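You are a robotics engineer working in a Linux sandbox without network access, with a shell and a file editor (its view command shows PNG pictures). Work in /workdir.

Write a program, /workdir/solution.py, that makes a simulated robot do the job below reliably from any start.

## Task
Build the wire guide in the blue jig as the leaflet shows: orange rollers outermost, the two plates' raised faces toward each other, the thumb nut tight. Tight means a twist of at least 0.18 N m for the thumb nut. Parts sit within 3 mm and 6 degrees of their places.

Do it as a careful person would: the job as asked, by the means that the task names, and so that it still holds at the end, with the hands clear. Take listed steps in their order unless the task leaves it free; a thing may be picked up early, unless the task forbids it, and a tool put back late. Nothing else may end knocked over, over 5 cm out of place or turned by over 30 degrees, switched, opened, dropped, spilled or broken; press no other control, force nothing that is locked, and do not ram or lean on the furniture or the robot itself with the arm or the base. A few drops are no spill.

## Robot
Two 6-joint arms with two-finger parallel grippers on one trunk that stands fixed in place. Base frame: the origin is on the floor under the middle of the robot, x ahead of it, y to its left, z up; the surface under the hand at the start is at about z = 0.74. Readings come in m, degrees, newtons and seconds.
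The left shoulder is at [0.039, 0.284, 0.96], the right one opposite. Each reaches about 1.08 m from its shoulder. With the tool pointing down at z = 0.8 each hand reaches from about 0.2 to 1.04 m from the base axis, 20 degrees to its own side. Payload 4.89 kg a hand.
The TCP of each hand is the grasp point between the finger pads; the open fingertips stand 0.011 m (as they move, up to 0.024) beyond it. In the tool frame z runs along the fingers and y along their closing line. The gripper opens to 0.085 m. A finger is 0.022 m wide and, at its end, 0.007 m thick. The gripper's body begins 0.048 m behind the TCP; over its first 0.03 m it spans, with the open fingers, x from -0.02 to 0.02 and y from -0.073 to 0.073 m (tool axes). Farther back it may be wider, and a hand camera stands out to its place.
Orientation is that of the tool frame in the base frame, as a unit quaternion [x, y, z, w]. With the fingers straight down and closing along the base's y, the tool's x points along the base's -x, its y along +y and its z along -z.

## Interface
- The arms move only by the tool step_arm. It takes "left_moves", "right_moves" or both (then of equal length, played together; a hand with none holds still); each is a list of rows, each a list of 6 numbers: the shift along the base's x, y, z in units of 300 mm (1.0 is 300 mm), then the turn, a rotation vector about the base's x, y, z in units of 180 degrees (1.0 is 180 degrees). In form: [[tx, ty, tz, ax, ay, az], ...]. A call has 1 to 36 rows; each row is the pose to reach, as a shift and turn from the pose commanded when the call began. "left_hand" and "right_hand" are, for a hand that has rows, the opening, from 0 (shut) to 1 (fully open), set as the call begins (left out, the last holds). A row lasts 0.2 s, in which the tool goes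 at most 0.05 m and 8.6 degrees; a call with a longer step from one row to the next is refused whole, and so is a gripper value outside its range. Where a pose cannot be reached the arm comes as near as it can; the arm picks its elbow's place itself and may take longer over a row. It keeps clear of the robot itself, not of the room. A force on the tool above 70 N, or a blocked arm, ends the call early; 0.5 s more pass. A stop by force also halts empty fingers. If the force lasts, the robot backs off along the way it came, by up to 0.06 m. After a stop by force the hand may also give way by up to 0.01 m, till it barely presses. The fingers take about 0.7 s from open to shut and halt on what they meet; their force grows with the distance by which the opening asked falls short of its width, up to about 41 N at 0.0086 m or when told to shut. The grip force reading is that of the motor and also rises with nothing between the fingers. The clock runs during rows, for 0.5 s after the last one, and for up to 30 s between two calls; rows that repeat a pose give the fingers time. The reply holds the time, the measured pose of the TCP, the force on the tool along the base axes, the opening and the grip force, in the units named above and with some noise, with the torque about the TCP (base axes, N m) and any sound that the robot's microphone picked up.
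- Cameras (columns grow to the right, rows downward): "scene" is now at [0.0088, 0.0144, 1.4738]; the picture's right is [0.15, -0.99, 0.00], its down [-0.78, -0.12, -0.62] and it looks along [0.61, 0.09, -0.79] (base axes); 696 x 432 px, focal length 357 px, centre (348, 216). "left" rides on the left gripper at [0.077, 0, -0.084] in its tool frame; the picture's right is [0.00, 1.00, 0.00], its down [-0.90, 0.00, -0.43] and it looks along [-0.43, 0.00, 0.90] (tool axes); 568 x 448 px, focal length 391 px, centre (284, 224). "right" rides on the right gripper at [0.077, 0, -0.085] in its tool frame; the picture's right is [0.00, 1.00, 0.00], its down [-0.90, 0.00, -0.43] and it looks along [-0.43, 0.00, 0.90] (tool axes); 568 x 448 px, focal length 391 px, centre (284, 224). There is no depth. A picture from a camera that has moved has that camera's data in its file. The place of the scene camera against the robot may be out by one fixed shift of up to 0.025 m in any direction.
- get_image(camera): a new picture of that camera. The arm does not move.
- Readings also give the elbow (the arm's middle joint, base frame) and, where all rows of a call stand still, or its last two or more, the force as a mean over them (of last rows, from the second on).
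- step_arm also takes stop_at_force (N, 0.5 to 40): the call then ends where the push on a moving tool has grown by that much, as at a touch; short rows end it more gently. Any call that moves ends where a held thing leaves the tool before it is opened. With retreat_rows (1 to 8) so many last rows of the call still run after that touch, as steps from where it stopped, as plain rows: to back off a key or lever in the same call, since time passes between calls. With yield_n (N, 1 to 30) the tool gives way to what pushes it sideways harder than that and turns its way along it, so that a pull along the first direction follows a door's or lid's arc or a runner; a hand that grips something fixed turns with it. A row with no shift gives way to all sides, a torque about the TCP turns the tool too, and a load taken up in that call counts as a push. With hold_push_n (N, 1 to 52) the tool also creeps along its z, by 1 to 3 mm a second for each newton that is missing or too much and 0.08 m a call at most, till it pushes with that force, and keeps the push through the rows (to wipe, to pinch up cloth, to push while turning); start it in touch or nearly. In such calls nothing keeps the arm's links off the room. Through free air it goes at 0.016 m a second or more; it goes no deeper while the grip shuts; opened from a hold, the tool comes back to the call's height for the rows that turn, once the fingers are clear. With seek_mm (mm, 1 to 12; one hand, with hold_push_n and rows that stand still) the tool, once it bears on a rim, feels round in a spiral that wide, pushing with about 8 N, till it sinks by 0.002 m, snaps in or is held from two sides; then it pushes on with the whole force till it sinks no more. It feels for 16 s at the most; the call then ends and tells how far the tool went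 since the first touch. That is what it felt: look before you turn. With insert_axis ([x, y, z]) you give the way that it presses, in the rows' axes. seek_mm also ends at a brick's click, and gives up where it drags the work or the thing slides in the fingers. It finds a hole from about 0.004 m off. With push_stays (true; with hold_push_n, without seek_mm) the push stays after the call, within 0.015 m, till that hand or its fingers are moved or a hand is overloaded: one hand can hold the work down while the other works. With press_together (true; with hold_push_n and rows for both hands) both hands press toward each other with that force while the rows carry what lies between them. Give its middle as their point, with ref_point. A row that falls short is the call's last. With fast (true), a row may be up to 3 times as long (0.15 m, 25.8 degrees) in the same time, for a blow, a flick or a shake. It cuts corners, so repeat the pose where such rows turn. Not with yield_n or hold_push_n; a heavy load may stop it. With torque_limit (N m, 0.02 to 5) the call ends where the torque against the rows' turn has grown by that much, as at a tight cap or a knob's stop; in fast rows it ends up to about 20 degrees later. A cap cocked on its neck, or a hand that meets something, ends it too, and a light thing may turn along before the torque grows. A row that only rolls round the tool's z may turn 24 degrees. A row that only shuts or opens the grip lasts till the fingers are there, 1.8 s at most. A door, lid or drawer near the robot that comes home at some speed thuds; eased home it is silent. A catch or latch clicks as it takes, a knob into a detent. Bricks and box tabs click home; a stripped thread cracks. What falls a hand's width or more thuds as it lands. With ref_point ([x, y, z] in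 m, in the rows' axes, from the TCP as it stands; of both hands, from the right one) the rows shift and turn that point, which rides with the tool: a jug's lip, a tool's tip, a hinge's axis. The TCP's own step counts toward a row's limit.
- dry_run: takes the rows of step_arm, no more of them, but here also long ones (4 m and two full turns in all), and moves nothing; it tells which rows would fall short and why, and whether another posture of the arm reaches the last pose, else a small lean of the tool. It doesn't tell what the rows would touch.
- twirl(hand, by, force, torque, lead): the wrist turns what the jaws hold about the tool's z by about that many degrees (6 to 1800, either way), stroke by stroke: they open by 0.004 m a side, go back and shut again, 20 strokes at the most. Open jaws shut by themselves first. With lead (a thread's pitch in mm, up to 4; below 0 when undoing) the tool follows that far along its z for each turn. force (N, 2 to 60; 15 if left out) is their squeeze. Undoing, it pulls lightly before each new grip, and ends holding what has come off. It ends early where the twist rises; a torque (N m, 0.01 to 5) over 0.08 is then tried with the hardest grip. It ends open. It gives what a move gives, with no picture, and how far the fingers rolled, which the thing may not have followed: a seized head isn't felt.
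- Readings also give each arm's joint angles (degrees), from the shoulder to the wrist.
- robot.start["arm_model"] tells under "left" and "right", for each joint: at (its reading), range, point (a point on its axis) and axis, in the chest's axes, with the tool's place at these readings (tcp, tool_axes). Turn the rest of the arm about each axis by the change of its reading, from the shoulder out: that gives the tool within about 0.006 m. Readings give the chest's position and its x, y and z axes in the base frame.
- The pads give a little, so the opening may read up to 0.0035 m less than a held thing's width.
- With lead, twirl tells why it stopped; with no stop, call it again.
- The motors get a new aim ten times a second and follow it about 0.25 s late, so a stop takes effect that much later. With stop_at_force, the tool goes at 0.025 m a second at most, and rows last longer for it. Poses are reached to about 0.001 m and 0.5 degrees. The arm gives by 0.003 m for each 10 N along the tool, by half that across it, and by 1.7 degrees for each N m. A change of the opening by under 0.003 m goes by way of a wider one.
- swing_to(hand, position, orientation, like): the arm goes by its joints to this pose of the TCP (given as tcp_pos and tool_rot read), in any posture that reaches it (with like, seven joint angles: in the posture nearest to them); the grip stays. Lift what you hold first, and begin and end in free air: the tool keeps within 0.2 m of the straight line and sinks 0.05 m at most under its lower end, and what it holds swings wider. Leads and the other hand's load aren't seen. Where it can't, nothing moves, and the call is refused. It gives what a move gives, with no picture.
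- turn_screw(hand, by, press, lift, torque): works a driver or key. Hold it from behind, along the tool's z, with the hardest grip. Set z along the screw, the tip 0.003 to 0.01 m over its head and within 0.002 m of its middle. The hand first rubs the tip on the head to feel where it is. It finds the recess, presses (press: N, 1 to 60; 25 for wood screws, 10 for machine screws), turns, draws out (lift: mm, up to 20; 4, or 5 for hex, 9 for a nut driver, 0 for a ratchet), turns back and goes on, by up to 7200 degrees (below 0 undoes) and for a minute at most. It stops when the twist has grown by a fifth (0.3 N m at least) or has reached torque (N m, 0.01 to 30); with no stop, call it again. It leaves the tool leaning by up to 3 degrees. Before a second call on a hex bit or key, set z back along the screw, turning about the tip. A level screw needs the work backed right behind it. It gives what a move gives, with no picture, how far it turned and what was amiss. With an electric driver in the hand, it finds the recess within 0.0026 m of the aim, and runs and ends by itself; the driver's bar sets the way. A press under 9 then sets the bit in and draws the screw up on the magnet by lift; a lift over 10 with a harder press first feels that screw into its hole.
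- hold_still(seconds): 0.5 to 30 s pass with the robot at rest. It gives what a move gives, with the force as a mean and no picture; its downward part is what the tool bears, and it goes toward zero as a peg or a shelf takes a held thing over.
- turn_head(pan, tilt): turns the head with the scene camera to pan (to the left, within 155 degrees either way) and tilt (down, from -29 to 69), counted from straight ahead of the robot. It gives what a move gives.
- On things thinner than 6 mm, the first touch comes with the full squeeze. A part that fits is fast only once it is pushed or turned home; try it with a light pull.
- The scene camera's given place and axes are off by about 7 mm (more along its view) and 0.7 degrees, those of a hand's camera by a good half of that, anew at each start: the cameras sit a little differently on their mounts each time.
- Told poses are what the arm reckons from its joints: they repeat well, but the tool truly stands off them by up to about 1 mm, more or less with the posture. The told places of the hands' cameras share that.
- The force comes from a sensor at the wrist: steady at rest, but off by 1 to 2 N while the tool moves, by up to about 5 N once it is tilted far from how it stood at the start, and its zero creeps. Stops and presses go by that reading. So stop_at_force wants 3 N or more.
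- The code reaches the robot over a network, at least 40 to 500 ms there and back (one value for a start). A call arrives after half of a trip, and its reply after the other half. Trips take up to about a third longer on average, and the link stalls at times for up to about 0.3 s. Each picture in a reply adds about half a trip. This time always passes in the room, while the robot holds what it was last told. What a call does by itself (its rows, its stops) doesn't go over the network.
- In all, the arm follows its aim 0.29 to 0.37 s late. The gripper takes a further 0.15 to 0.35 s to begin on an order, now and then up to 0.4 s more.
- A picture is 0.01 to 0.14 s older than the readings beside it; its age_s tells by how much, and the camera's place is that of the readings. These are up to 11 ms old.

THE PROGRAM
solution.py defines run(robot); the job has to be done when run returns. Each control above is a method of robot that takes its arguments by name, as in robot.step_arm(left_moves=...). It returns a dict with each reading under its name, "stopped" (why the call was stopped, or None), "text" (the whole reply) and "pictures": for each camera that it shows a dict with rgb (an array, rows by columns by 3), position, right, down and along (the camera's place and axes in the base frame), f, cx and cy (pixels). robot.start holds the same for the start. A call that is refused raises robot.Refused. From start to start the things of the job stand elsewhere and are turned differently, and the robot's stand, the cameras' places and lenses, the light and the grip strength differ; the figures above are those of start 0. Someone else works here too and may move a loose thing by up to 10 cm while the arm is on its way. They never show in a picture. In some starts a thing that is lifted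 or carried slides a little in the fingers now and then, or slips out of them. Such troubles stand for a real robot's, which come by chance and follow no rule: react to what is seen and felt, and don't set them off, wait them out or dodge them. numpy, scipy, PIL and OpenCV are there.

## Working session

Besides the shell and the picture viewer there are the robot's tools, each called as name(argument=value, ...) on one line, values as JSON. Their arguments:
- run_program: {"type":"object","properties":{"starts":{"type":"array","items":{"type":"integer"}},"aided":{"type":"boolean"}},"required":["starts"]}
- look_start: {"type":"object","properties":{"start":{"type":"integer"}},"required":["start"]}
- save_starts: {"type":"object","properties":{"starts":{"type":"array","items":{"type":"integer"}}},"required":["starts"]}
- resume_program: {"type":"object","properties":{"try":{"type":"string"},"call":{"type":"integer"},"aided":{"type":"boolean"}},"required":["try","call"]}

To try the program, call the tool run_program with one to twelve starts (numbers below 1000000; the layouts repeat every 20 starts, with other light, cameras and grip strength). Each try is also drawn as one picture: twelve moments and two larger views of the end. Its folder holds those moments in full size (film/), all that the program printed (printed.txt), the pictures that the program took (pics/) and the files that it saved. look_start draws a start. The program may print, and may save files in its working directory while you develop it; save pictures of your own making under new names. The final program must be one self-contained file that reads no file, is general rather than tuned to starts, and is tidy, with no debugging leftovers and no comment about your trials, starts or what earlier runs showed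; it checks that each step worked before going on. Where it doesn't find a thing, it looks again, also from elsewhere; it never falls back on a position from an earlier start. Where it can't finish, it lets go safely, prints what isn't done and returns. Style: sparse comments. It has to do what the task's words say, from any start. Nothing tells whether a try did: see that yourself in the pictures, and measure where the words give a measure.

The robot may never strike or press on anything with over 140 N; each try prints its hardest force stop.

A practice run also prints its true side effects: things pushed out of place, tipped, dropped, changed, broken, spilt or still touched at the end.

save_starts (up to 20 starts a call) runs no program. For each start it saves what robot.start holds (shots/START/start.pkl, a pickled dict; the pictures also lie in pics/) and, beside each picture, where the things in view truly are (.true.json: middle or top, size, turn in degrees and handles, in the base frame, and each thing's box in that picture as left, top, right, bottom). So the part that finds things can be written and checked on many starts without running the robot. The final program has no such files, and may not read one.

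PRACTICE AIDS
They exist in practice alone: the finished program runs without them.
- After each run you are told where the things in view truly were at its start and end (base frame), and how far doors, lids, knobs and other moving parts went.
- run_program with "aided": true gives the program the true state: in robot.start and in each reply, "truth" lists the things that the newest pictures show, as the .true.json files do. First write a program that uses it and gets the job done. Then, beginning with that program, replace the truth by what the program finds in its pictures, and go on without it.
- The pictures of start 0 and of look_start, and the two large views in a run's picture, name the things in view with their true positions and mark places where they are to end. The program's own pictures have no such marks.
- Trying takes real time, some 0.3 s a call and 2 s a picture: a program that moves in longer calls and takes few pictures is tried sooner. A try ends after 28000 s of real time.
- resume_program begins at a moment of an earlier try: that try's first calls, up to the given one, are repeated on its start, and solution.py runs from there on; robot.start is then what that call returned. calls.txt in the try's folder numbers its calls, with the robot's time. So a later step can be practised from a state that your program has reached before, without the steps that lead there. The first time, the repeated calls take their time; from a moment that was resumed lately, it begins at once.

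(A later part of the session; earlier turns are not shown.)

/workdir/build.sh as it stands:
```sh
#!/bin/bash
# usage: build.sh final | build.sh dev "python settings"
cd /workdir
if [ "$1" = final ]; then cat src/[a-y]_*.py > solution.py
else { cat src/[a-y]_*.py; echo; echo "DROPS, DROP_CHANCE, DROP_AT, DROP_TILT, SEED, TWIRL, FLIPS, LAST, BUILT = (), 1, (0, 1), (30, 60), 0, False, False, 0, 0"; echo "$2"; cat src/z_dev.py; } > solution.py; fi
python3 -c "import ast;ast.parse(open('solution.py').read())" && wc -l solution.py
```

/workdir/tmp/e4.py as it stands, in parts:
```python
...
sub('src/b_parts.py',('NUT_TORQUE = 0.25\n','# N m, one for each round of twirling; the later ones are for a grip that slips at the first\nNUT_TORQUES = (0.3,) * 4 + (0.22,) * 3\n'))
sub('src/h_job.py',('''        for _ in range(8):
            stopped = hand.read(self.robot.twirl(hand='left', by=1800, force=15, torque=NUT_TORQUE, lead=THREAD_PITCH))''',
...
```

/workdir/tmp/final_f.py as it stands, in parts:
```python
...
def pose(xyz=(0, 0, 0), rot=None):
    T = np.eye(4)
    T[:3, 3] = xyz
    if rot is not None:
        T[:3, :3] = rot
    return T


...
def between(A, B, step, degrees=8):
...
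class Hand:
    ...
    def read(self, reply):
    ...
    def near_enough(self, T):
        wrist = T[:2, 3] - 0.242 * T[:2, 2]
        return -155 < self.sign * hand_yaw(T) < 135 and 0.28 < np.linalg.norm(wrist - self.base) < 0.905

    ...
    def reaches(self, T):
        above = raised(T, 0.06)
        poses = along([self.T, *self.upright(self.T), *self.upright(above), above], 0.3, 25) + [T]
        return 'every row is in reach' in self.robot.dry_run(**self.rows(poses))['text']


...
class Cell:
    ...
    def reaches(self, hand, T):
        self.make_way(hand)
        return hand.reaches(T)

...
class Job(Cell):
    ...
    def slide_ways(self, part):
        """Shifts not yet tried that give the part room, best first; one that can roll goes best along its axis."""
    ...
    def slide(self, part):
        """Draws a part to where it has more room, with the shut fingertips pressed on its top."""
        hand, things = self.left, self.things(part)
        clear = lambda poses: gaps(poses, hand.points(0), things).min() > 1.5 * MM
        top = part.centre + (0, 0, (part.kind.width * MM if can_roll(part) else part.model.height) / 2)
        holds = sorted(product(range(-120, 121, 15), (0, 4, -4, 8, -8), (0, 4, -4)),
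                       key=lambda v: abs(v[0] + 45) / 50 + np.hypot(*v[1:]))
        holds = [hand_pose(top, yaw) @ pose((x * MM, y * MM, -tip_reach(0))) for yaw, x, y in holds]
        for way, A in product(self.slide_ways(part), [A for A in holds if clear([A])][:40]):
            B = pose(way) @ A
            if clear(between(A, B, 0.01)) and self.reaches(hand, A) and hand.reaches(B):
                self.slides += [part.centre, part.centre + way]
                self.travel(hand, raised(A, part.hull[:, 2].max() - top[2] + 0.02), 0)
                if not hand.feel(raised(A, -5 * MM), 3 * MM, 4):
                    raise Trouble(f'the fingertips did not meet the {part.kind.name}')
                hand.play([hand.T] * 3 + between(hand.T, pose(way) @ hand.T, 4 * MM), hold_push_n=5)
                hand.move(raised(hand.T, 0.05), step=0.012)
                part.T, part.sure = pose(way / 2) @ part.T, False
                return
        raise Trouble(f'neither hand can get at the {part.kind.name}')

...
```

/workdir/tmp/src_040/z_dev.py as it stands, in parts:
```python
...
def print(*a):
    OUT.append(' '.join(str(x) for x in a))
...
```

View /workdir/tmp/m.png

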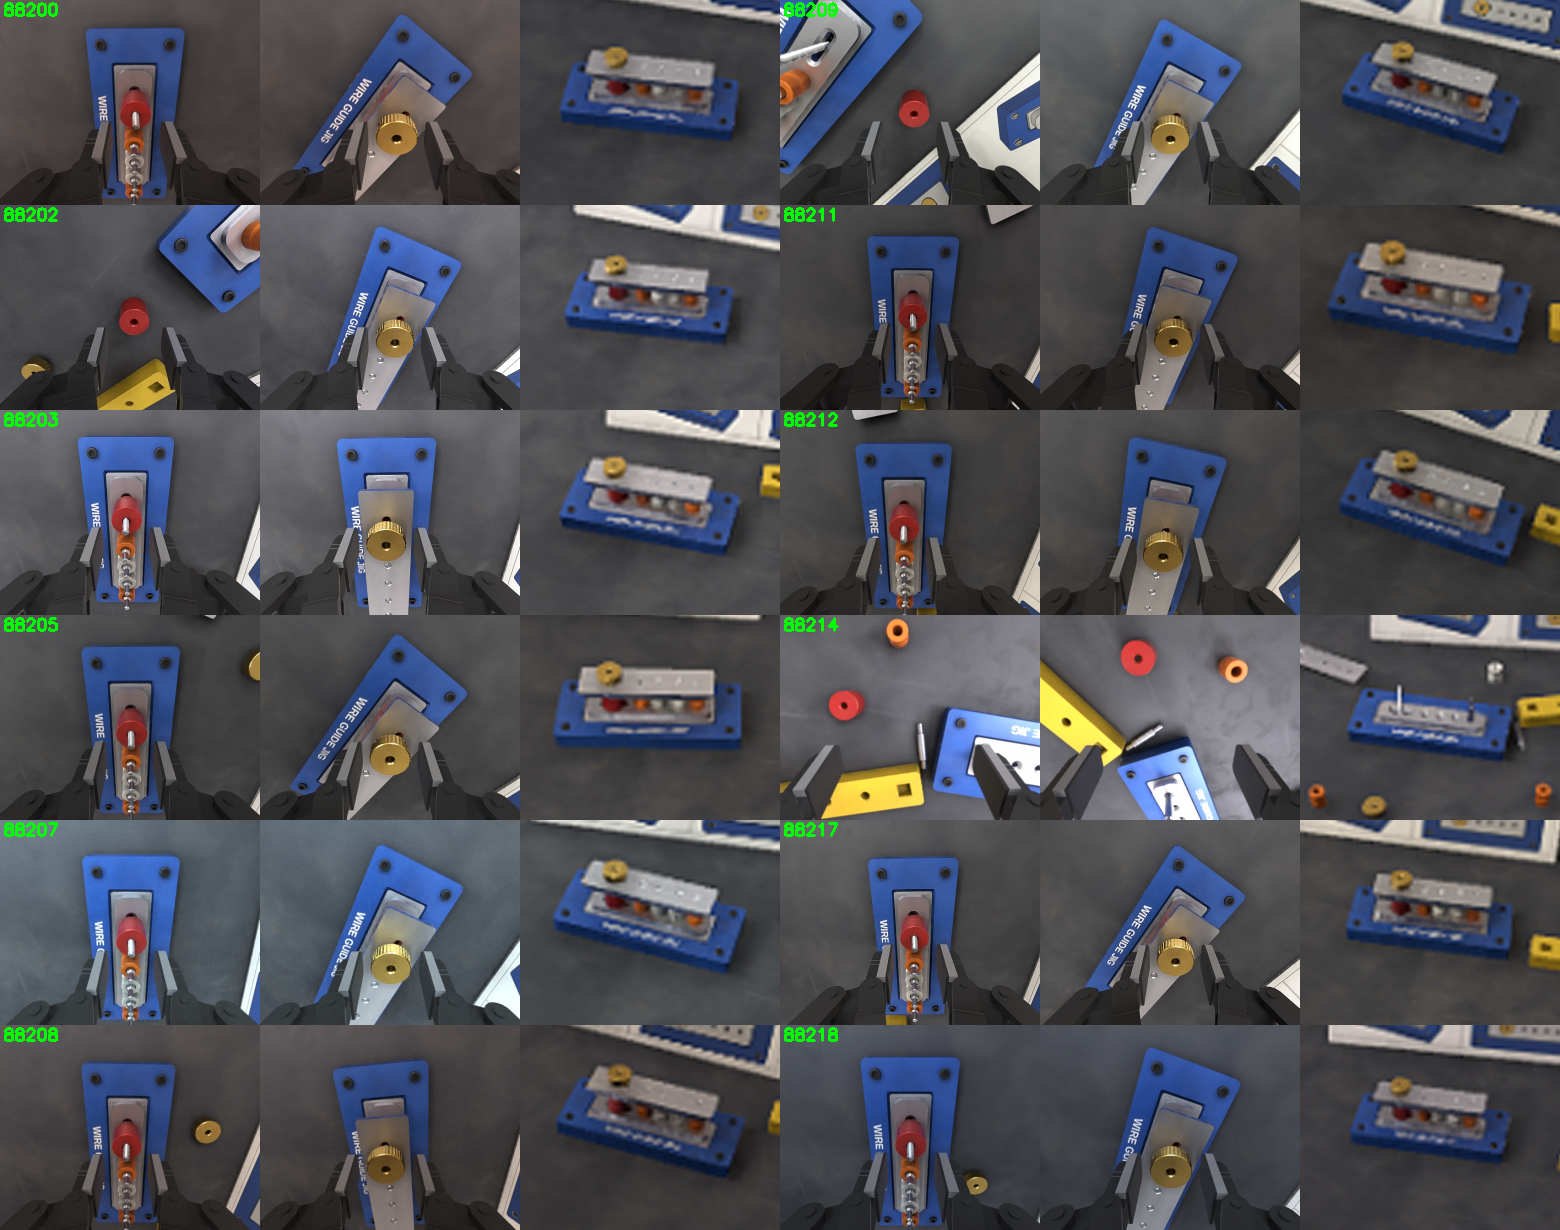

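```bash
cd /workdir && python3 - <<'EOF'
p='src/h_job.py'; s=open(p).read()
old='''        for way, A in product(self.slide_ways(part), [A for A in holds if clear([A])][:40]):
            B = pose(way) @ A
            if clear(between(A, B, 0.01)) and self.reaches(hand, A) and hand.reaches(B):
'''
new='''        holds = [A for A in holds if hand.near_enough(A) and clear([A])][:30]
        for way, A in product(self.slide_ways(part), [A for A in holds if self.reaches(hand, A)]):
            B = pose(way) @ A
            if hand.near_enough(B) and clear(between(A, B, 0.01)) and hand.reaches(B):
'''
assert old in s; open(p,'w').write(s.replace(old,new))
EOF
./build.sh final && awk 'length>120' solution.py | wc -l; cp solution.py tmp/final_f.py; rm -r tmp/src_040; cp -r src tmp/src_040
```

```text
1467 solution.py
0
```

run_program(starts=[88214,51201,51204,51206,51210,51213,51214,51215,51216,51219,24682,37448])

```text
start 88214: the program ran to its end; ended at 630 s after 312 calls; force stops 0; side effects: none; picture: runs/040_start88214/film.png
truly, at the start (base frame, m): square head bolt middle [0.757, 0.047, 0.783], turned -71.0 degrees; rail plate middle [0.594, 0.39, 0.746], turned -34.0 degrees; rail plate middle [0.807, 0.37, 0.746], turned -106.0 degrees; axle pin middle [0.77, 0.009, 0.769], turned -71.0 degrees; orange roller middle [0.558, 0.29, 0.752], turned -117.0 degrees; axle pin middle [0.783, -0.029, 0.769], turned -71.0 degrees; white roller middle [0.595, -0.065, 0.752], turned -61.0 degrees; axle pin middle [0.796, -0.067, 0.769], turned -71.0 degrees; white roller middle [0.826, 0.109, 0.752], turned -168.0 degrees; axle pin middle [0.809, -0.104, 0.769], turned -71.0 degrees; orange roller middle [0.611, 0.017, 0.752], turned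 -83.0 degrees; spacer middle [0.682, -0.02, 0.753], turned 31.0 degrees; thumb nut middle [0.557, 0.218, 0.748], turned 137.0 degrees; axle stand middle [0.783, -0.029, 0.75], turned -71.0 degrees
truly, at the end (base frame, m): rail plate middle [0.71, 0.18, 0.762], turned -90.0 degrees; rail plate middle [0.71, 0.18, 0.8], turned -90.0 degrees; axle pin middle [0.71, 0.146, 0.781], turned -114.0 degrees; axle pin middle [0.71, 0.168, 0.781], turned -110.0 degrees; axle pin middle [0.71, 0.188, 0.781], turned -113.0 degrees; spacer middle [0.71, 0.221, 0.781], turned -15.0 degrees; thumb nut middle [0.71, 0.221, 0.814], turned 20.0 degrees
Looking again: the orange roller slipped out.
The wire guide is built and the thumb nut is tight.

start 51201: the program ran to its end; ended at 732 s after 389 calls; force stops 0; side effects: none; picture: runs/040_start51201/film.png
truly, at the start (base frame, m): square head bolt middle [0.735, -0.077, 0.783], turned -79.0 degrees; rail plate middle [0.573, 0.284, 0.746], turned 103.0 degrees; rail plate middle [0.684, 0.357, 0.746], turned -110.0 degrees; axle pin middle [0.742, -0.117, 0.769], turned -79.0 degrees; orange roller middle [0.82, -0.231, 0.752], turned -74.0 degrees; axle pin middle [0.749, -0.156, 0.769], turned -79.0 degrees; white roller middle [0.504, -0.143, 0.752], turned 103.0 degrees; axle pin middle [0.757, -0.195, 0.769], turned -79.0 degrees; white roller middle [0.676, -0.149, 0.752], turned -110.0 degrees; axle pin middle [0.764, -0.235, 0.769], turned -79.0 degrees; orange roller middle [0.782, 0.185, 0.752], turned -47.0 degrees; spacer middle [0.556, 0.146, 0.753], turned -18.0 degrees; thumb nut middle [0.449, 0.041, 0.748], turned -165.0 degrees; axle stand middle [0.749, -0.156,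 0.75], turned -79.0 degrees
truly, at the end (base frame, m): rail plate middle [0.66, 0.08, 0.762], turned -90.0 degrees; rail plate middle [0.66, 0.08, 0.8], turned -90.0 degrees; axle pin middle [0.66, 0.046, 0.781], turned -126.0 degrees; axle pin middle [0.66, 0.068, 0.781], turned -126.0 degrees; axle pin middle [0.66, 0.088, 0.781], turned -127.0 degrees; spacer middle [0.66, 0.12, 0.781], turned -64.0 degrees; thumb nut middle [0.66, 0.121, 0.814], turned 88.0 degrees
Looking again: the rail plate slipped out.
Looking again: the rail plate slipped out.
The wire guide is built and the thumb nut is tight.

start 51204: the program ran to its end; ended at 743 s after 360 calls; force stops 0; side effects: none; picture: runs/040_start51204/film.png
truly, at the start (base frame, m): square head bolt middle [0.762, -0.016, 0.783], turned -89.0 degrees; rail plate middle [0.594, 0.39, 0.746], turned 154.0 degrees; rail plate middle [0.768, 0.42, 0.746], turned -90.0 degrees; axle pin middle [0.763, -0.056, 0.769], turned -89.0 degrees; orange roller middle [0.667, 0.296, 0.752], turned 1.0 degrees; axle pin middle [0.764, -0.096, 0.769], turned -89.0 degrees; white roller middle [0.845, 0.262, 0.752], turned 143.0 degrees; axle pin middle [0.764, -0.136, 0.769], turned -89.0 degrees; white roller middle [0.681, 0.238, 0.752], turned 141.0 degrees; axle pin middle [0.765, -0.176, 0.769], turned -89.0 degrees; orange roller middle [0.864, 0.138, 0.752], turned 148.0 degrees; spacer middle [0.643, 0.109, 0.753], turned -64.0 degrees; thumb nut middle [0.581, -0.144, 0.748], turned 99.0 degrees; axle stand middle [0.764, -0.096, 0.75], turned -89.0 degrees; leaflet middle [1.022, 0.209, 0.873], turned -82.0 degrees
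truly, at the end (base frame, m): rail plate middle [0.76, 0.18, 0.762], turned -90.0 degrees; rail plate middle [0.76, 0.18, 0.8], turned -91.0 degrees; axle pin middle [0.76, 0.125, 0.781], turned -132.0 degrees; orange roller middle [0.76, 0.188, 0.78], turned -42.0 degrees; axle pin middle [0.76, 0.146, 0.781], turned 155.0 degrees; white roller middle [0.76, 0.168, 0.78], turned 96.0 degrees; axle pin middle [0.76, 0.168, 0.781], turned -132.0 degrees; white roller middle [0.76, 0.146, 0.78], turned 88.0 degrees; orange roller middle [0.76, 0.125, 0.78], turned 102.0 degrees; spacer middle [0.76, 0.221, 0.781], turned -109.0 degrees; thumb nut middle [0.76, 0.221, 0.814], turned -17.0 degrees
Looking again: the axle pin slipped out.
The wire guide is built and the thumb nut is tight.

start 51206: the program ran to its end; ended at 572 s after 275 calls; force stops 0; side effects: none; picture: runs/040_start51206/film.png
truly, at the start (base frame, m): square head bolt middle [0.773, 0.082, 0.783], turned -120.0 degrees; rail plate middle [0.536, 0.234, 0.746], turned -88.0 degrees; rail plate middle [0.778, 0.353, 0.746], turned -78.0 degrees; axle pin middle [0.754, 0.048, 0.769], turned -120.0 degrees; orange roller middle [0.581, -0.119, 0.752], turned -139.0 degrees; axle pin middle [0.734, 0.013, 0.769], turned -120.0 degrees; white roller middle [0.779, 0.194, 0.752], turned -137.0 degrees; axle pin middle [0.714, -0.022, 0.769], turned -120.0 degrees; white roller middle [0.433, 0.139, 0.752], turned 70.0 degrees; axle pin middle [0.694, -0.057, 0.769], turned -120.0 degrees; orange roller middle [0.507, 0.018, 0.752], turned 19.0 degrees; spacer middle [0.687, -0.122, 0.753], turned 24.0 degrees; thumb nut middle [0.465, -0.041, 0.748], turned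 -67.0 degrees; axle stand middle [0.734, 0.013, 0.75], turned -120.0 degrees
truly, at the end (base frame, m): rail plate middle [0.66, 0.18, 0.762], turned -90.0 degrees; rail plate middle [0.66, 0.18, 0.8], turned -90.0 degrees; axle pin middle [0.66, 0.188, 0.781], turned -168.0 degrees; spacer middle [0.66, 0.221, 0.781], turned -20.0 degrees; thumb nut middle [0.66, 0.221, 0.814], turned 175.0 degrees
The wire guide is built and the thumb nut is tight.

start 51210: the program ran to its end; ended at 612 s after 287 calls; force stops 0; side effects: none; picture: runs/040_start51210/film.png
truly, at the start (base frame, m): square head bolt middle [0.766, -0.019, 0.783], turned -89.0 degrees; rail plate middle [0.552, 0.415, 0.746], turned 147.0 degrees; rail plate middle [0.78, 0.393, 0.746], turned -116.0 degrees; axle pin middle [0.766, -0.059, 0.769], turned -89.0 degrees; orange roller middle [0.795, 0.151, 0.752], turned 103.0 degrees; axle pin middle [0.767, -0.099, 0.769], turned -89.0 degrees; white roller middle [0.622, -0.086, 0.752], turned -159.0 degrees; axle pin middle [0.767, -0.139, 0.769], turned -89.0 degrees; white roller middle [0.813, -0.035, 0.752], turned 127.0 degrees; axle pin middle [0.767, -0.179, 0.769], turned -89.0 degrees; orange roller middle [0.811, -0.206, 0.752], turned 95.0 degrees; spacer middle [0.776, 0.087, 0.753], turned 132.0 degrees; thumb nut middle [0.561, 0.192, 0.748], turned 106.0 degrees; leaflet middle [0.955, 0.234, 0.873], turned -90.0 degrees; axle stand middle [0.767, -0.099, 0.75], turned -89.0 degrees
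truly, at the end (base frame, m): rail plate middle [0.71, 0.18, 0.762], turned -90.0 degrees; rail plate middle [0.71, 0.18, 0.8], turned -91.0 degrees; axle pin middle [0.709, 0.125, 0.781], turned -130.0 degrees; axle pin middle [0.709, 0.146, 0.781], turned -132.0 degrees; axle pin middle [0.71, 0.168, 0.781], turned -131.0 degrees; axle pin middle [0.71, 0.188, 0.781], turned -134.0 degrees; spacer middle [0.71, 0.221, 0.781], turned 68.0 degrees; thumb nut middle [0.71, 0.221, 0.814], turned -1.0 degrees
The wire guide is built and the thumb nut is tight.

start 51213: the program ran to its end; ended at 636 s after 302 calls; force stops 0; side effects: none; picture: runs/040_start51213/film.png
truly, at the start (base frame, m): square head bolt middle [0.61, 0.079, 0.783], turned -93.0 degrees; rail plate middle [0.429, 0.448, 0.746], turned -47.0 degrees; rail plate middle [0.571, 0.481, 0.746], turned -68.0 degrees; axle pin middle [0.608, 0.039, 0.769], turned -93.0 degrees; orange roller middle [0.714, 0.278, 0.752], turned 53.0 degrees; axle pin middle [0.606, -0.001, 0.769], turned -93.0 degrees; white roller middle [0.376, 0.215, 0.752], turned 75.0 degrees; axle pin middle [0.604, -0.04, 0.769], turned -93.0 degrees; white roller middle [0.693, 0.159, 0.752], turned -5.0 degrees; axle pin middle [0.602, -0.08, 0.769], turned -93.0 degrees; orange roller middle [0.682, -0.071, 0.752], turned 126.0 degrees; spacer middle [0.482, 0.263, 0.753], turned -25.0 degrees; thumb nut middle [0.515, -0.035, 0.748], turned -48.0 degrees; axle stand middle [0.606, -0.001, 0.75], turned -93.0 degrees; leaflet middle [0.871, 0.275, 0.873], turned -94.0 degrees
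truly, at the end (base frame, m): rail plate middle [0.61, 0.23, 0.762], turned -90.0 degrees; rail plate middle [0.61, 0.23, 0.8], turned -90.0 degrees; axle pin middle [0.61, 0.218, 0.781], turned -138.0 degrees; axle pin middle [0.61, 0.238, 0.781], turned -139.0 degrees; spacer middle [0.61, 0.271, 0.781], turned -71.0 degrees; thumb nut middle [0.61, 0.271, 0.814], turned -161.0 degrees
The wire guide is built and the thumb nut is tight.

start 51214: the program ran to its end; ended at 693 s after 323 calls; force stops 0; side effects: none; picture: runs/040_start51214/film.png
truly, at the start (base frame, m): square head bolt middle [0.757, 0.047, 0.783], turned -71.0 degrees; rail plate middle [0.594, 0.391, 0.746], turned -34.0 degrees; rail plate middle [0.807, 0.37, 0.746], turned -106.0 degrees; axle pin middle [0.77, 0.009, 0.769], turned -71.0 degrees; orange roller middle [0.558, 0.29, 0.752], turned -117.0 degrees; axle pin middle [0.783, -0.028, 0.769], turned -71.0 degrees; white roller middle [0.595, -0.065, 0.752], turned -61.0 degrees; axle pin middle [0.796, -0.066, 0.769], turned -71.0 degrees; white roller middle [0.826, 0.11, 0.752], turned -168.0 degrees; axle pin middle [0.809, -0.104, 0.769], turned -71.0 degrees; orange roller middle [0.611, 0.018, 0.752], turned -83.0 degrees; spacer middle [0.682, -0.019, 0.753], turned 31.0 degrees; thumb nut middle [0.556, 0.218, 0.748], turned 137.0 degrees; axle stand middle [0.783, -0.028, 0.75], turned -71.0 degrees
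truly, at the end (base frame, m): rail plate middle [0.71, 0.18, 0.762], turned -90.0 degrees; rail plate middle [0.71, 0.18, 0.8], turned -90.0 degrees; axle pin middle [0.71, 0.188, 0.781], turned -113.0 degrees; spacer middle [0.71, 0.221, 0.781], turned -13.0 degrees; thumb nut middle [0.71, 0.221, 0.814], turned 23.0 degrees
The wire guide is built and the thumb nut is tight.

start 51215: the program ran to its end; ended at 619 s after 275 calls; force stops 0; side effects: none; picture: runs/040_start51215/film.png
truly, at the start (base frame, m): rail plate middle [0.547, 0.235, 0.746], turned -90.0 degrees; rail plate middle [0.628, 0.357, 0.746], turned -105.0 degrees; axle pin middle [0.819, -0.108, 0.769], turned -107.0 degrees; orange roller middle [0.848, 0.171, 0.752], turned -38.0 degrees; axle pin middle [0.808, -0.147, 0.769], turned -107.0 degrees; white roller middle [0.623, -0.278, 0.752], turned -104.0 degrees; axle pin middle [0.796, -0.185, 0.769], turned -107.0 degrees; white roller middle [0.741, -0.002, 0.752], turned 108.0 degrees; axle pin middle [0.784, -0.223, 0.769], turned -107.0 degrees; orange roller middle [0.608, -0.099, 0.752], turned 13.0 degrees; spacer middle [0.658, -0.057, 0.753], turned -49.0 degrees; thumb nut middle [0.781, 0.092, 0.748], turned 167.0 degrees; axle stand middle [0.808, -0.147, 0.75], turned -107.0 degrees
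truly, at the end (base frame, m): rail plate middle [0.71, 0.13, 0.762], turned -90.0 degrees; rail plate middle [0.71, 0.13, 0.8], turned -90.0 degrees; axle pin middle [0.71, 0.096, 0.781], turned -151.0 degrees; axle pin middle [0.71, 0.118, 0.781], turned -150.0 degrees; axle pin middle [0.71, 0.138, 0.781], turned -149.0 degrees; spacer middle [0.71, 0.17, 0.781], turned -93.0 degrees; thumb nut middle [0.71, 0.171, 0.814], turned 33.0 degrees
The wire guide is built and the thumb nut is tight.

start 51216: the program ran to its end; ended at 631 s after 288 calls; force stops 0; side effects: none; picture: runs/040_start51216/film.png
truly, at the start (base frame, m): square head bolt middle [0.667, -0.067, 0.783], turned -87.0 degrees; rail plate middle [0.378, 0.255, 0.746], turned 47.0 degrees; rail plate middle [0.539, 0.396, 0.746], turned -109.0 degrees; axle pin middle [0.669, -0.107, 0.769], turned -87.0 degrees; orange roller middle [0.696, 0.22, 0.752], turned -38.0 degrees; axle pin middle [0.671, -0.147, 0.769], turned -87.0 degrees; white roller middle [0.492, 0.165, 0.752], turned -176.0 degrees; axle pin middle [0.674, -0.187, 0.769], turned -87.0 degrees; white roller middle [0.533, 0.236, 0.752], turned -169.0 degrees; axle pin middle [0.676, -0.227, 0.769], turned -87.0 degrees; orange roller middle [0.47, -0.005, 0.752], turned 157.0 degrees; spacer middle [0.742, -0.214, 0.753], turned -141.0 degrees; thumb nut middle [0.564, -0.19, 0.748], turned 80.0 degrees; axle stand middle [0.671, -0.147, 0.75], turned -87.0 degrees; leaflet middle [0.862, 0.184, 0.873], turned -86.0 degrees
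truly, at the end (base frame, m): rail plate middle [0.61, 0.13, 0.762], turned -90.0 degrees; rail plate middle [0.61, 0.13, 0.8], turned -90.0 degrees; axle pin middle [0.61, 0.096, 0.781], turned -132.0 degrees; axle pin middle [0.61, 0.118, 0.781], turned -132.0 degrees; axle pin middle [0.61, 0.138, 0.781], turned -132.0 degrees; spacer middle [0.61, 0.17, 0.781], turned -180.0 degrees; thumb nut middle [0.61, 0.171, 0.814], turned -25.0 degrees
The wire guide is built and the thumb nut is tight.

start 51219: the program ran to its end; ended at 665 s after 275 calls; force stops 0; side effects: none; picture: runs/040_start51219/film.png
truly, at the start (base frame, m): square head bolt middle [0.756, -0.045, 0.783], turned -83.0 degrees; rail plate middle [0.504, 0.256, 0.746], turned 173.0 degrees; rail plate middle [0.755, 0.364, 0.746], turned -90.0 degrees; axle pin middle [0.76, -0.085, 0.769], turned -83.0 degrees; orange roller middle [0.521, -0.206, 0.752], turned 131.0 degrees; axle pin middle [0.765, -0.125, 0.769], turned -83.0 degrees; white roller middle [0.767, 0.163, 0.752], turned 168.0 degrees; axle pin middle [0.77, -0.165, 0.769], turned -83.0 degrees; white roller middle [0.592, -0.013, 0.752], turned -141.0 degrees; axle pin middle [0.775, -0.204, 0.769], turned -83.0 degrees; orange roller middle [0.512, -0.14, 0.752], turned 86.0 degrees; spacer middle [0.633, -0.091, 0.753], turned 166.0 degrees; thumb nut middle [0.521, 0.116, 0.748], turned -70.0 degrees; axle stand middle [0.765, -0.125, 0.75], turned -83.0 degrees; leaflet middle [0.926, 0.091, 0.873], turned -96.0 degrees
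truly, at the end (base frame, m): rail plate middle [0.66, 0.13, 0.762], turned -90.0 degrees; rail plate middle [0.66, 0.13, 0.8], turned -91.0 degrees; axle pin middle [0.66, 0.096, 0.781], turned -126.0 degrees; axle pin middle [0.66, 0.118, 0.781], turned -126.0 degrees; white roller middle [0.66, 0.118, 0.78], turned 174.0 degrees; axle pin middle [0.66, 0.138, 0.781], turned -127.0 degrees; spacer middle [0.66, 0.17, 0.781], turned 124.0 degrees; thumb nut middle [0.66, 0.17, 0.814], turned 176.0 degrees
The wire guide is built and the thumb nut is tight.

start 24682: the program ran to its end; ended at 647 s after 312 calls; force stops 0; side effects: none; picture: runs/040_start24682/film.png
truly, at the start (base frame, m): square head bolt middle [0.774, -0.029, 0.783], turned -96.0 degrees; rail plate middle [0.555, 0.306, 0.746], turned 98.0 degrees; rail plate middle [0.774, 0.44, 0.746], turned -109.0 degrees; axle pin middle [0.77, -0.068, 0.769], turned -96.0 degrees; orange roller middle [0.857, -0.145, 0.752], turned 67.0 degrees; white roller middle [0.604, 0.182, 0.752], turned -161.0 degrees; axle pin middle [0.763, -0.148, 0.769], turned -96.0 degrees; white roller middle [0.515, -0.024, 0.752], turned -36.0 degrees; axle pin middle [0.759, -0.188, 0.769], turned -96.0 degrees; orange roller middle [0.648, 0.052, 0.752], turned -99.0 degrees; spacer middle [0.697, 0.019, 0.753], turned 85.0 degrees; thumb nut middle [0.665, -0.105, 0.748], turned -67.0 degrees; axle stand middle [0.767, -0.108, 0.75], turned -96.0 degrees; leaflet middle [0.965, 0.112, 0.873], turned -97.0 degrees
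truly, at the end (base frame, m): rail plate middle [0.71, 0.18, 0.762], turned -90.0 degrees; rail plate middle [0.71, 0.18, 0.8], turned -90.0 degrees; axle pin middle [0.71, 0.188, 0.781], turned -143.0 degrees; spacer middle [0.71, 0.221, 0.781], turned 39.0 degrees; thumb nut middle [0.71, 0.221, 0.814], turned 178.0 degrees
The wire guide is built and the thumb nut is tight.

start 37448: the program ran to its end; ended at 733 s after 299 calls; force stops 0; side effects: none; picture: runs/040_start37448/film.png
truly, at the start (base frame, m): square head bolt middle [0.776, 0.081, 0.783], turned -90.0 degrees; rail plate middle [0.558, 0.231, 0.746], turned 159.0 degrees; rail plate middle [0.667, 0.459, 0.746], turned -75.0 degrees; axle pin middle [0.776, 0.041, 0.769], turned -90.0 degrees; orange roller middle [0.727, 0.076, 0.752], turned -74.0 degrees; axle pin middle [0.776, 0.001, 0.769], turned -90.0 degrees; white roller middle [0.764, -0.162, 0.752], turned -144.0 degrees; axle pin middle [0.776, -0.039, 0.769], turned -90.0 degrees; white roller middle [0.85, 0.048, 0.752], turned 172.0 degrees; axle pin middle [0.776, -0.079, 0.769], turned -90.0 degrees; orange roller middle [0.718, 0.009, 0.752], turned 108.0 degrees; spacer middle [0.863, -0.065, 0.753], turned 164.0 degrees; thumb nut middle [0.797, 0.265, 0.748], turned -163.0 degrees; axle stand middle [0.776, 0.001, 0.75], turned -90.0 degrees
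truly, at the end (base frame, m): rail plate middle [0.71, 0.23, 0.762], turned -90.0 degrees; rail plate middle [0.71, 0.23, 0.8], turned -90.0 degrees; axle pin middle [0.71, 0.196, 0.781], turned -138.0 degrees; axle pin middle [0.71, 0.218, 0.781], turned -138.0 degrees; axle pin middle [0.71, 0.238, 0.781], turned -139.0 degrees; spacer middle [0.71, 0.271, 0.781], turned 127.0 degrees; thumb nut middle [0.71, 0.27, 0.814], turned 86.0 degrees
The wire guide is built and the thumb nut is tight.
```

```bash
cd /workdir && python3 dev/ends.py 040; cmp solution.py runs/040_start51201/solution.py && echo "same as run"; grep -nE 'open\(|pickle|imwrite|imread|truth|np\.(load|save)|sleep' solution.py; grep -n 'print(' solution.py; grep -n '#' solution.py | grep -v '# -----'; python3 - <<'EOF'
import ast,re
s=open('/workdir/solution.py').read(); t=ast.parse(s)
names=[n.name for n in ast.walk(t) if isinstance(n,(ast.FunctionDef,ast.ClassDef))]+[a.asname or a.name for n in ast.walk(t) if isinstance(n,(ast.Import,ast.ImportFrom)) for a in n.names]
print('unused:',[n for n in names if len(re.findall(r'\b'+n+r'\b',s))<2])
EOF
```

```text
same as run
1445:                print(f'Looking again: {trouble}.')
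1460:        print('The wire guide is built and the thumb nut is tight.')
1463:        print(f'Stopped: {why}. Not done: {", ".join(missing)}.')
1467:        print(f'The hands could not be taken clear: {why}.')
158:    # It is only seen from afar, so the hands give it a wider berth.
193:# width: across the place where it is gripped; tip: how far above its foot the fingertips end
234:# x, z: the place in the jig; entry: how far the part goes down over or into what takes it
245:# N m, one for each round of twirling; the later ones are for a grip that slips at the first
323:# share: the part of the model's visible edges that the pictures show; merit also grows with their number
680:    # A weak match may be clutter that has drawn the search away from the part, so the search goes on elsewhere.
898:# x, y, yaw, lean of the left hand: the usual round, and a wider one that looks from other sides
903:# yaw and lean of close views
1210:                # A flat hand must lie across the arm, or the wrist would come down on the table.
unused: []
```

View /workdir/tmp/m.png

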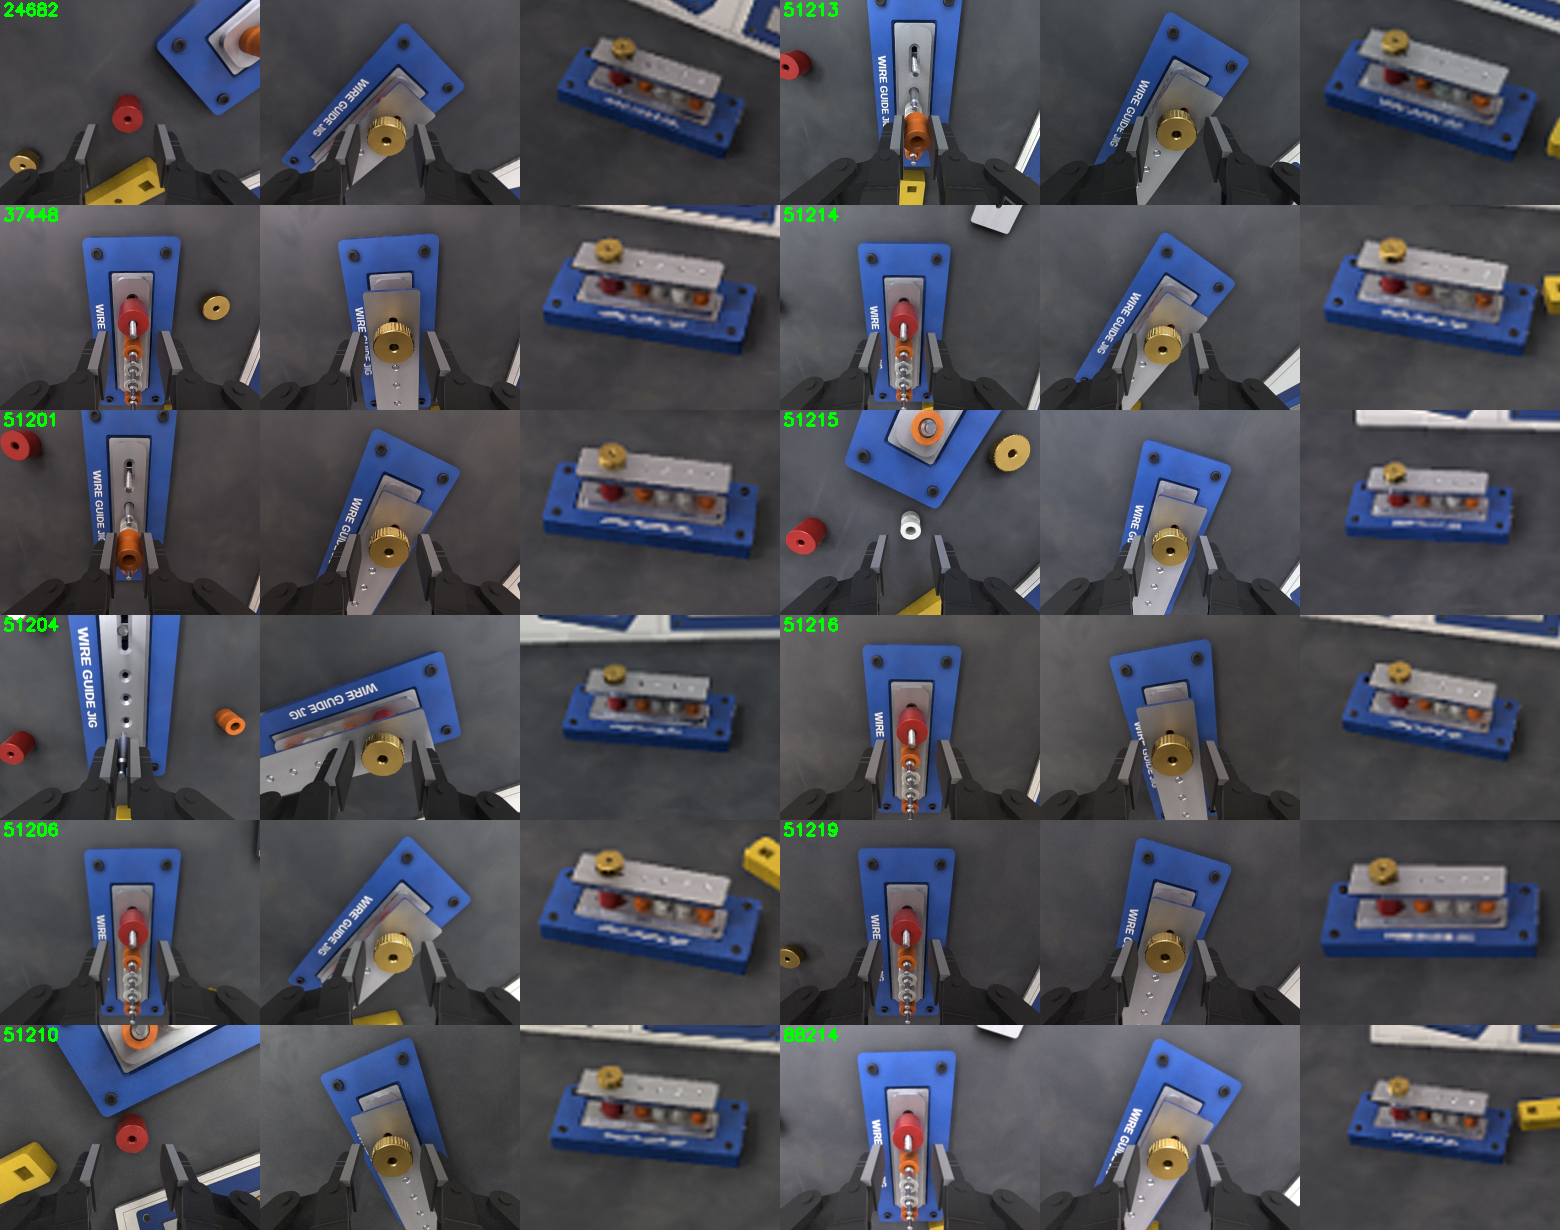

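```bash
cd /workdir && ./build.sh dev "BUILT=3; LAST=4; SLIDES=4"
```

```text
1615 solution.py
```

resume_program(try="036_start88214", call=213)

```text
start 88214: the program ran to its end; ended at 521 s after 130 calls; force stops 0; side effects: none; picture: runs/041_start88214/film.png
truly, at the start (base frame, m): square head bolt middle [0.757, 0.047, 0.783], turned -71.0 degrees; rail plate middle [0.594, 0.39, 0.746], turned -34.0 degrees; rail plate middle [0.807, 0.37, 0.746], turned -106.0 degrees; axle pin middle [0.77, 0.009, 0.769], turned -71.0 degrees; orange roller middle [0.558, 0.29, 0.752], turned -117.0 degrees; axle pin middle [0.783, -0.029, 0.769], turned -71.0 degrees; white roller middle [0.595, -0.065, 0.752], turned -61.0 degrees; axle pin middle [0.796, -0.067, 0.769], turned -71.0 degrees; white roller middle [0.826, 0.109, 0.752], turned -168.0 degrees; axle pin middle [0.809, -0.104, 0.769], turned -71.0 degrees; orange roller middle [0.611, 0.017, 0.752], turned -83.0 degrees; spacer middle [0.682, -0.02, 0.753], turned 31.0 degrees; thumb nut middle [0.557, 0.218, 0.748], turned 137.0 degrees; axle stand middle [0.783, -0.029, 0.75], turned -71.0 degrees
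truly, at the end (base frame, m): square head bolt middle [0.71, 0.22, 0.781], turned 0.0 degrees; rail plate middle [0.71, 0.18, 0.762], turned -90.0 degrees; rail plate middle [0.807, 0.37, 0.746], turned -106.0 degrees; axle pin middle [0.71, 0.125, 0.781], turned -113.0 degrees; orange roller middle [0.558, 0.29, 0.752], turned -117.0 degrees; axle pin middle [0.71, 0.146, 0.781], turned 14.0 degrees; white roller middle [0.595, -0.065, 0.752], turned -61.0 degrees; white roller middle [0.826, 0.109, 0.752], turned -168.0 degrees; orange roller middle [0.611, 0.017, 0.752], turned -83.0 degrees; spacer middle [0.682, -0.02, 0.753], turned 31.0 degrees; thumb nut middle [0.557, 0.218, 0.748], turned 137.0 degrees
Stopped: enough. Not done: pin 2, pin 1, roller 4, roller 3, roller 2, roller 1, spacer, upper plate, thumb nut, tightening.
```

```bash
cd /workdir && cut -c1-170 runs/041_start88214/out.txt; ./build.sh final && cmp solution.py tmp/final_f.py && cmp solution.py runs/040_start51201/solution.py && echo "final restored"
```

```text
  cal left #10 [0.7101 0.1798 0.7401] -89.64 4
  survey #11 False [40, 80, 'rail plate? [0.806 0.371 0.746]', 'orange roller? [0.61  0.017 0.752]', 'orange roller? [0.558 0.291 0.752]', 'spacer', 'thumb nut? [0.556 0.
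  in_place #14 pin 3 False
  examine #18 axle pin [0.718 0.058 0.744] axle pin [0.714 0.058 0.744] tilt 90
  slide axle pin from [0.714 0.058 0.744]
      tcp [0.7143, 0.0583, 0.7916] rot [0.386, 0.923, 0.001, -0.002] F [-0.1, 0.2, -0.1] open 0.0 None
      tcp [0.7132, 0.058, 0.7715] rot [0.382, 0.924, 0.003, 0.002] F [0.0, 0.8, -0.2] open 0.0 stopped in row 9 (left hand): the force on the tool changed by as much as w
      tcp [0.6741, 0.0472, 0.7691] rot [0.382, 0.924, 0.003, 0.002] F [0.0, 0.5, -0.3] open 0.0 None
      tcp [0.6746, 0.0473, 0.8193] rot [0.382, 0.924, 0.003, 0.002] F [0.5, -0.1, -0.6] open 0.0 None
  slide to [0.695 0.053 0.744]
  examine #22 axle pin [0.695 0.053 0.744] axle pin [0.702 0.054 0.744] tilt 90
  place #23 True axle pin [0.703 0.054 0.744] tilt 90
  pick left True yaw 15 lean 28 slack 5 width 7.7
  set down left at [0.778 0.031 0.831] yaw 70 lean -62
  place #24 True axle pin [0.771 0.009 0.769] tilt 0
  pick left True yaw -47 lean 0 slack 14 width 7.7
  hold #25 same axle pin [0.71  0.146 0.815] tilt 0
  insert pin 3: short 0.1 side [-0.3  0.2] t=510 real=318
  in_place #27 pin 3 True
Stopped: enough. Not done: pin 2, pin 1, roller 4, roller 3, roller 2, roller 1, spacer, upper plate, thumb nut, tightening.
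1467 solution.py
final restored
```

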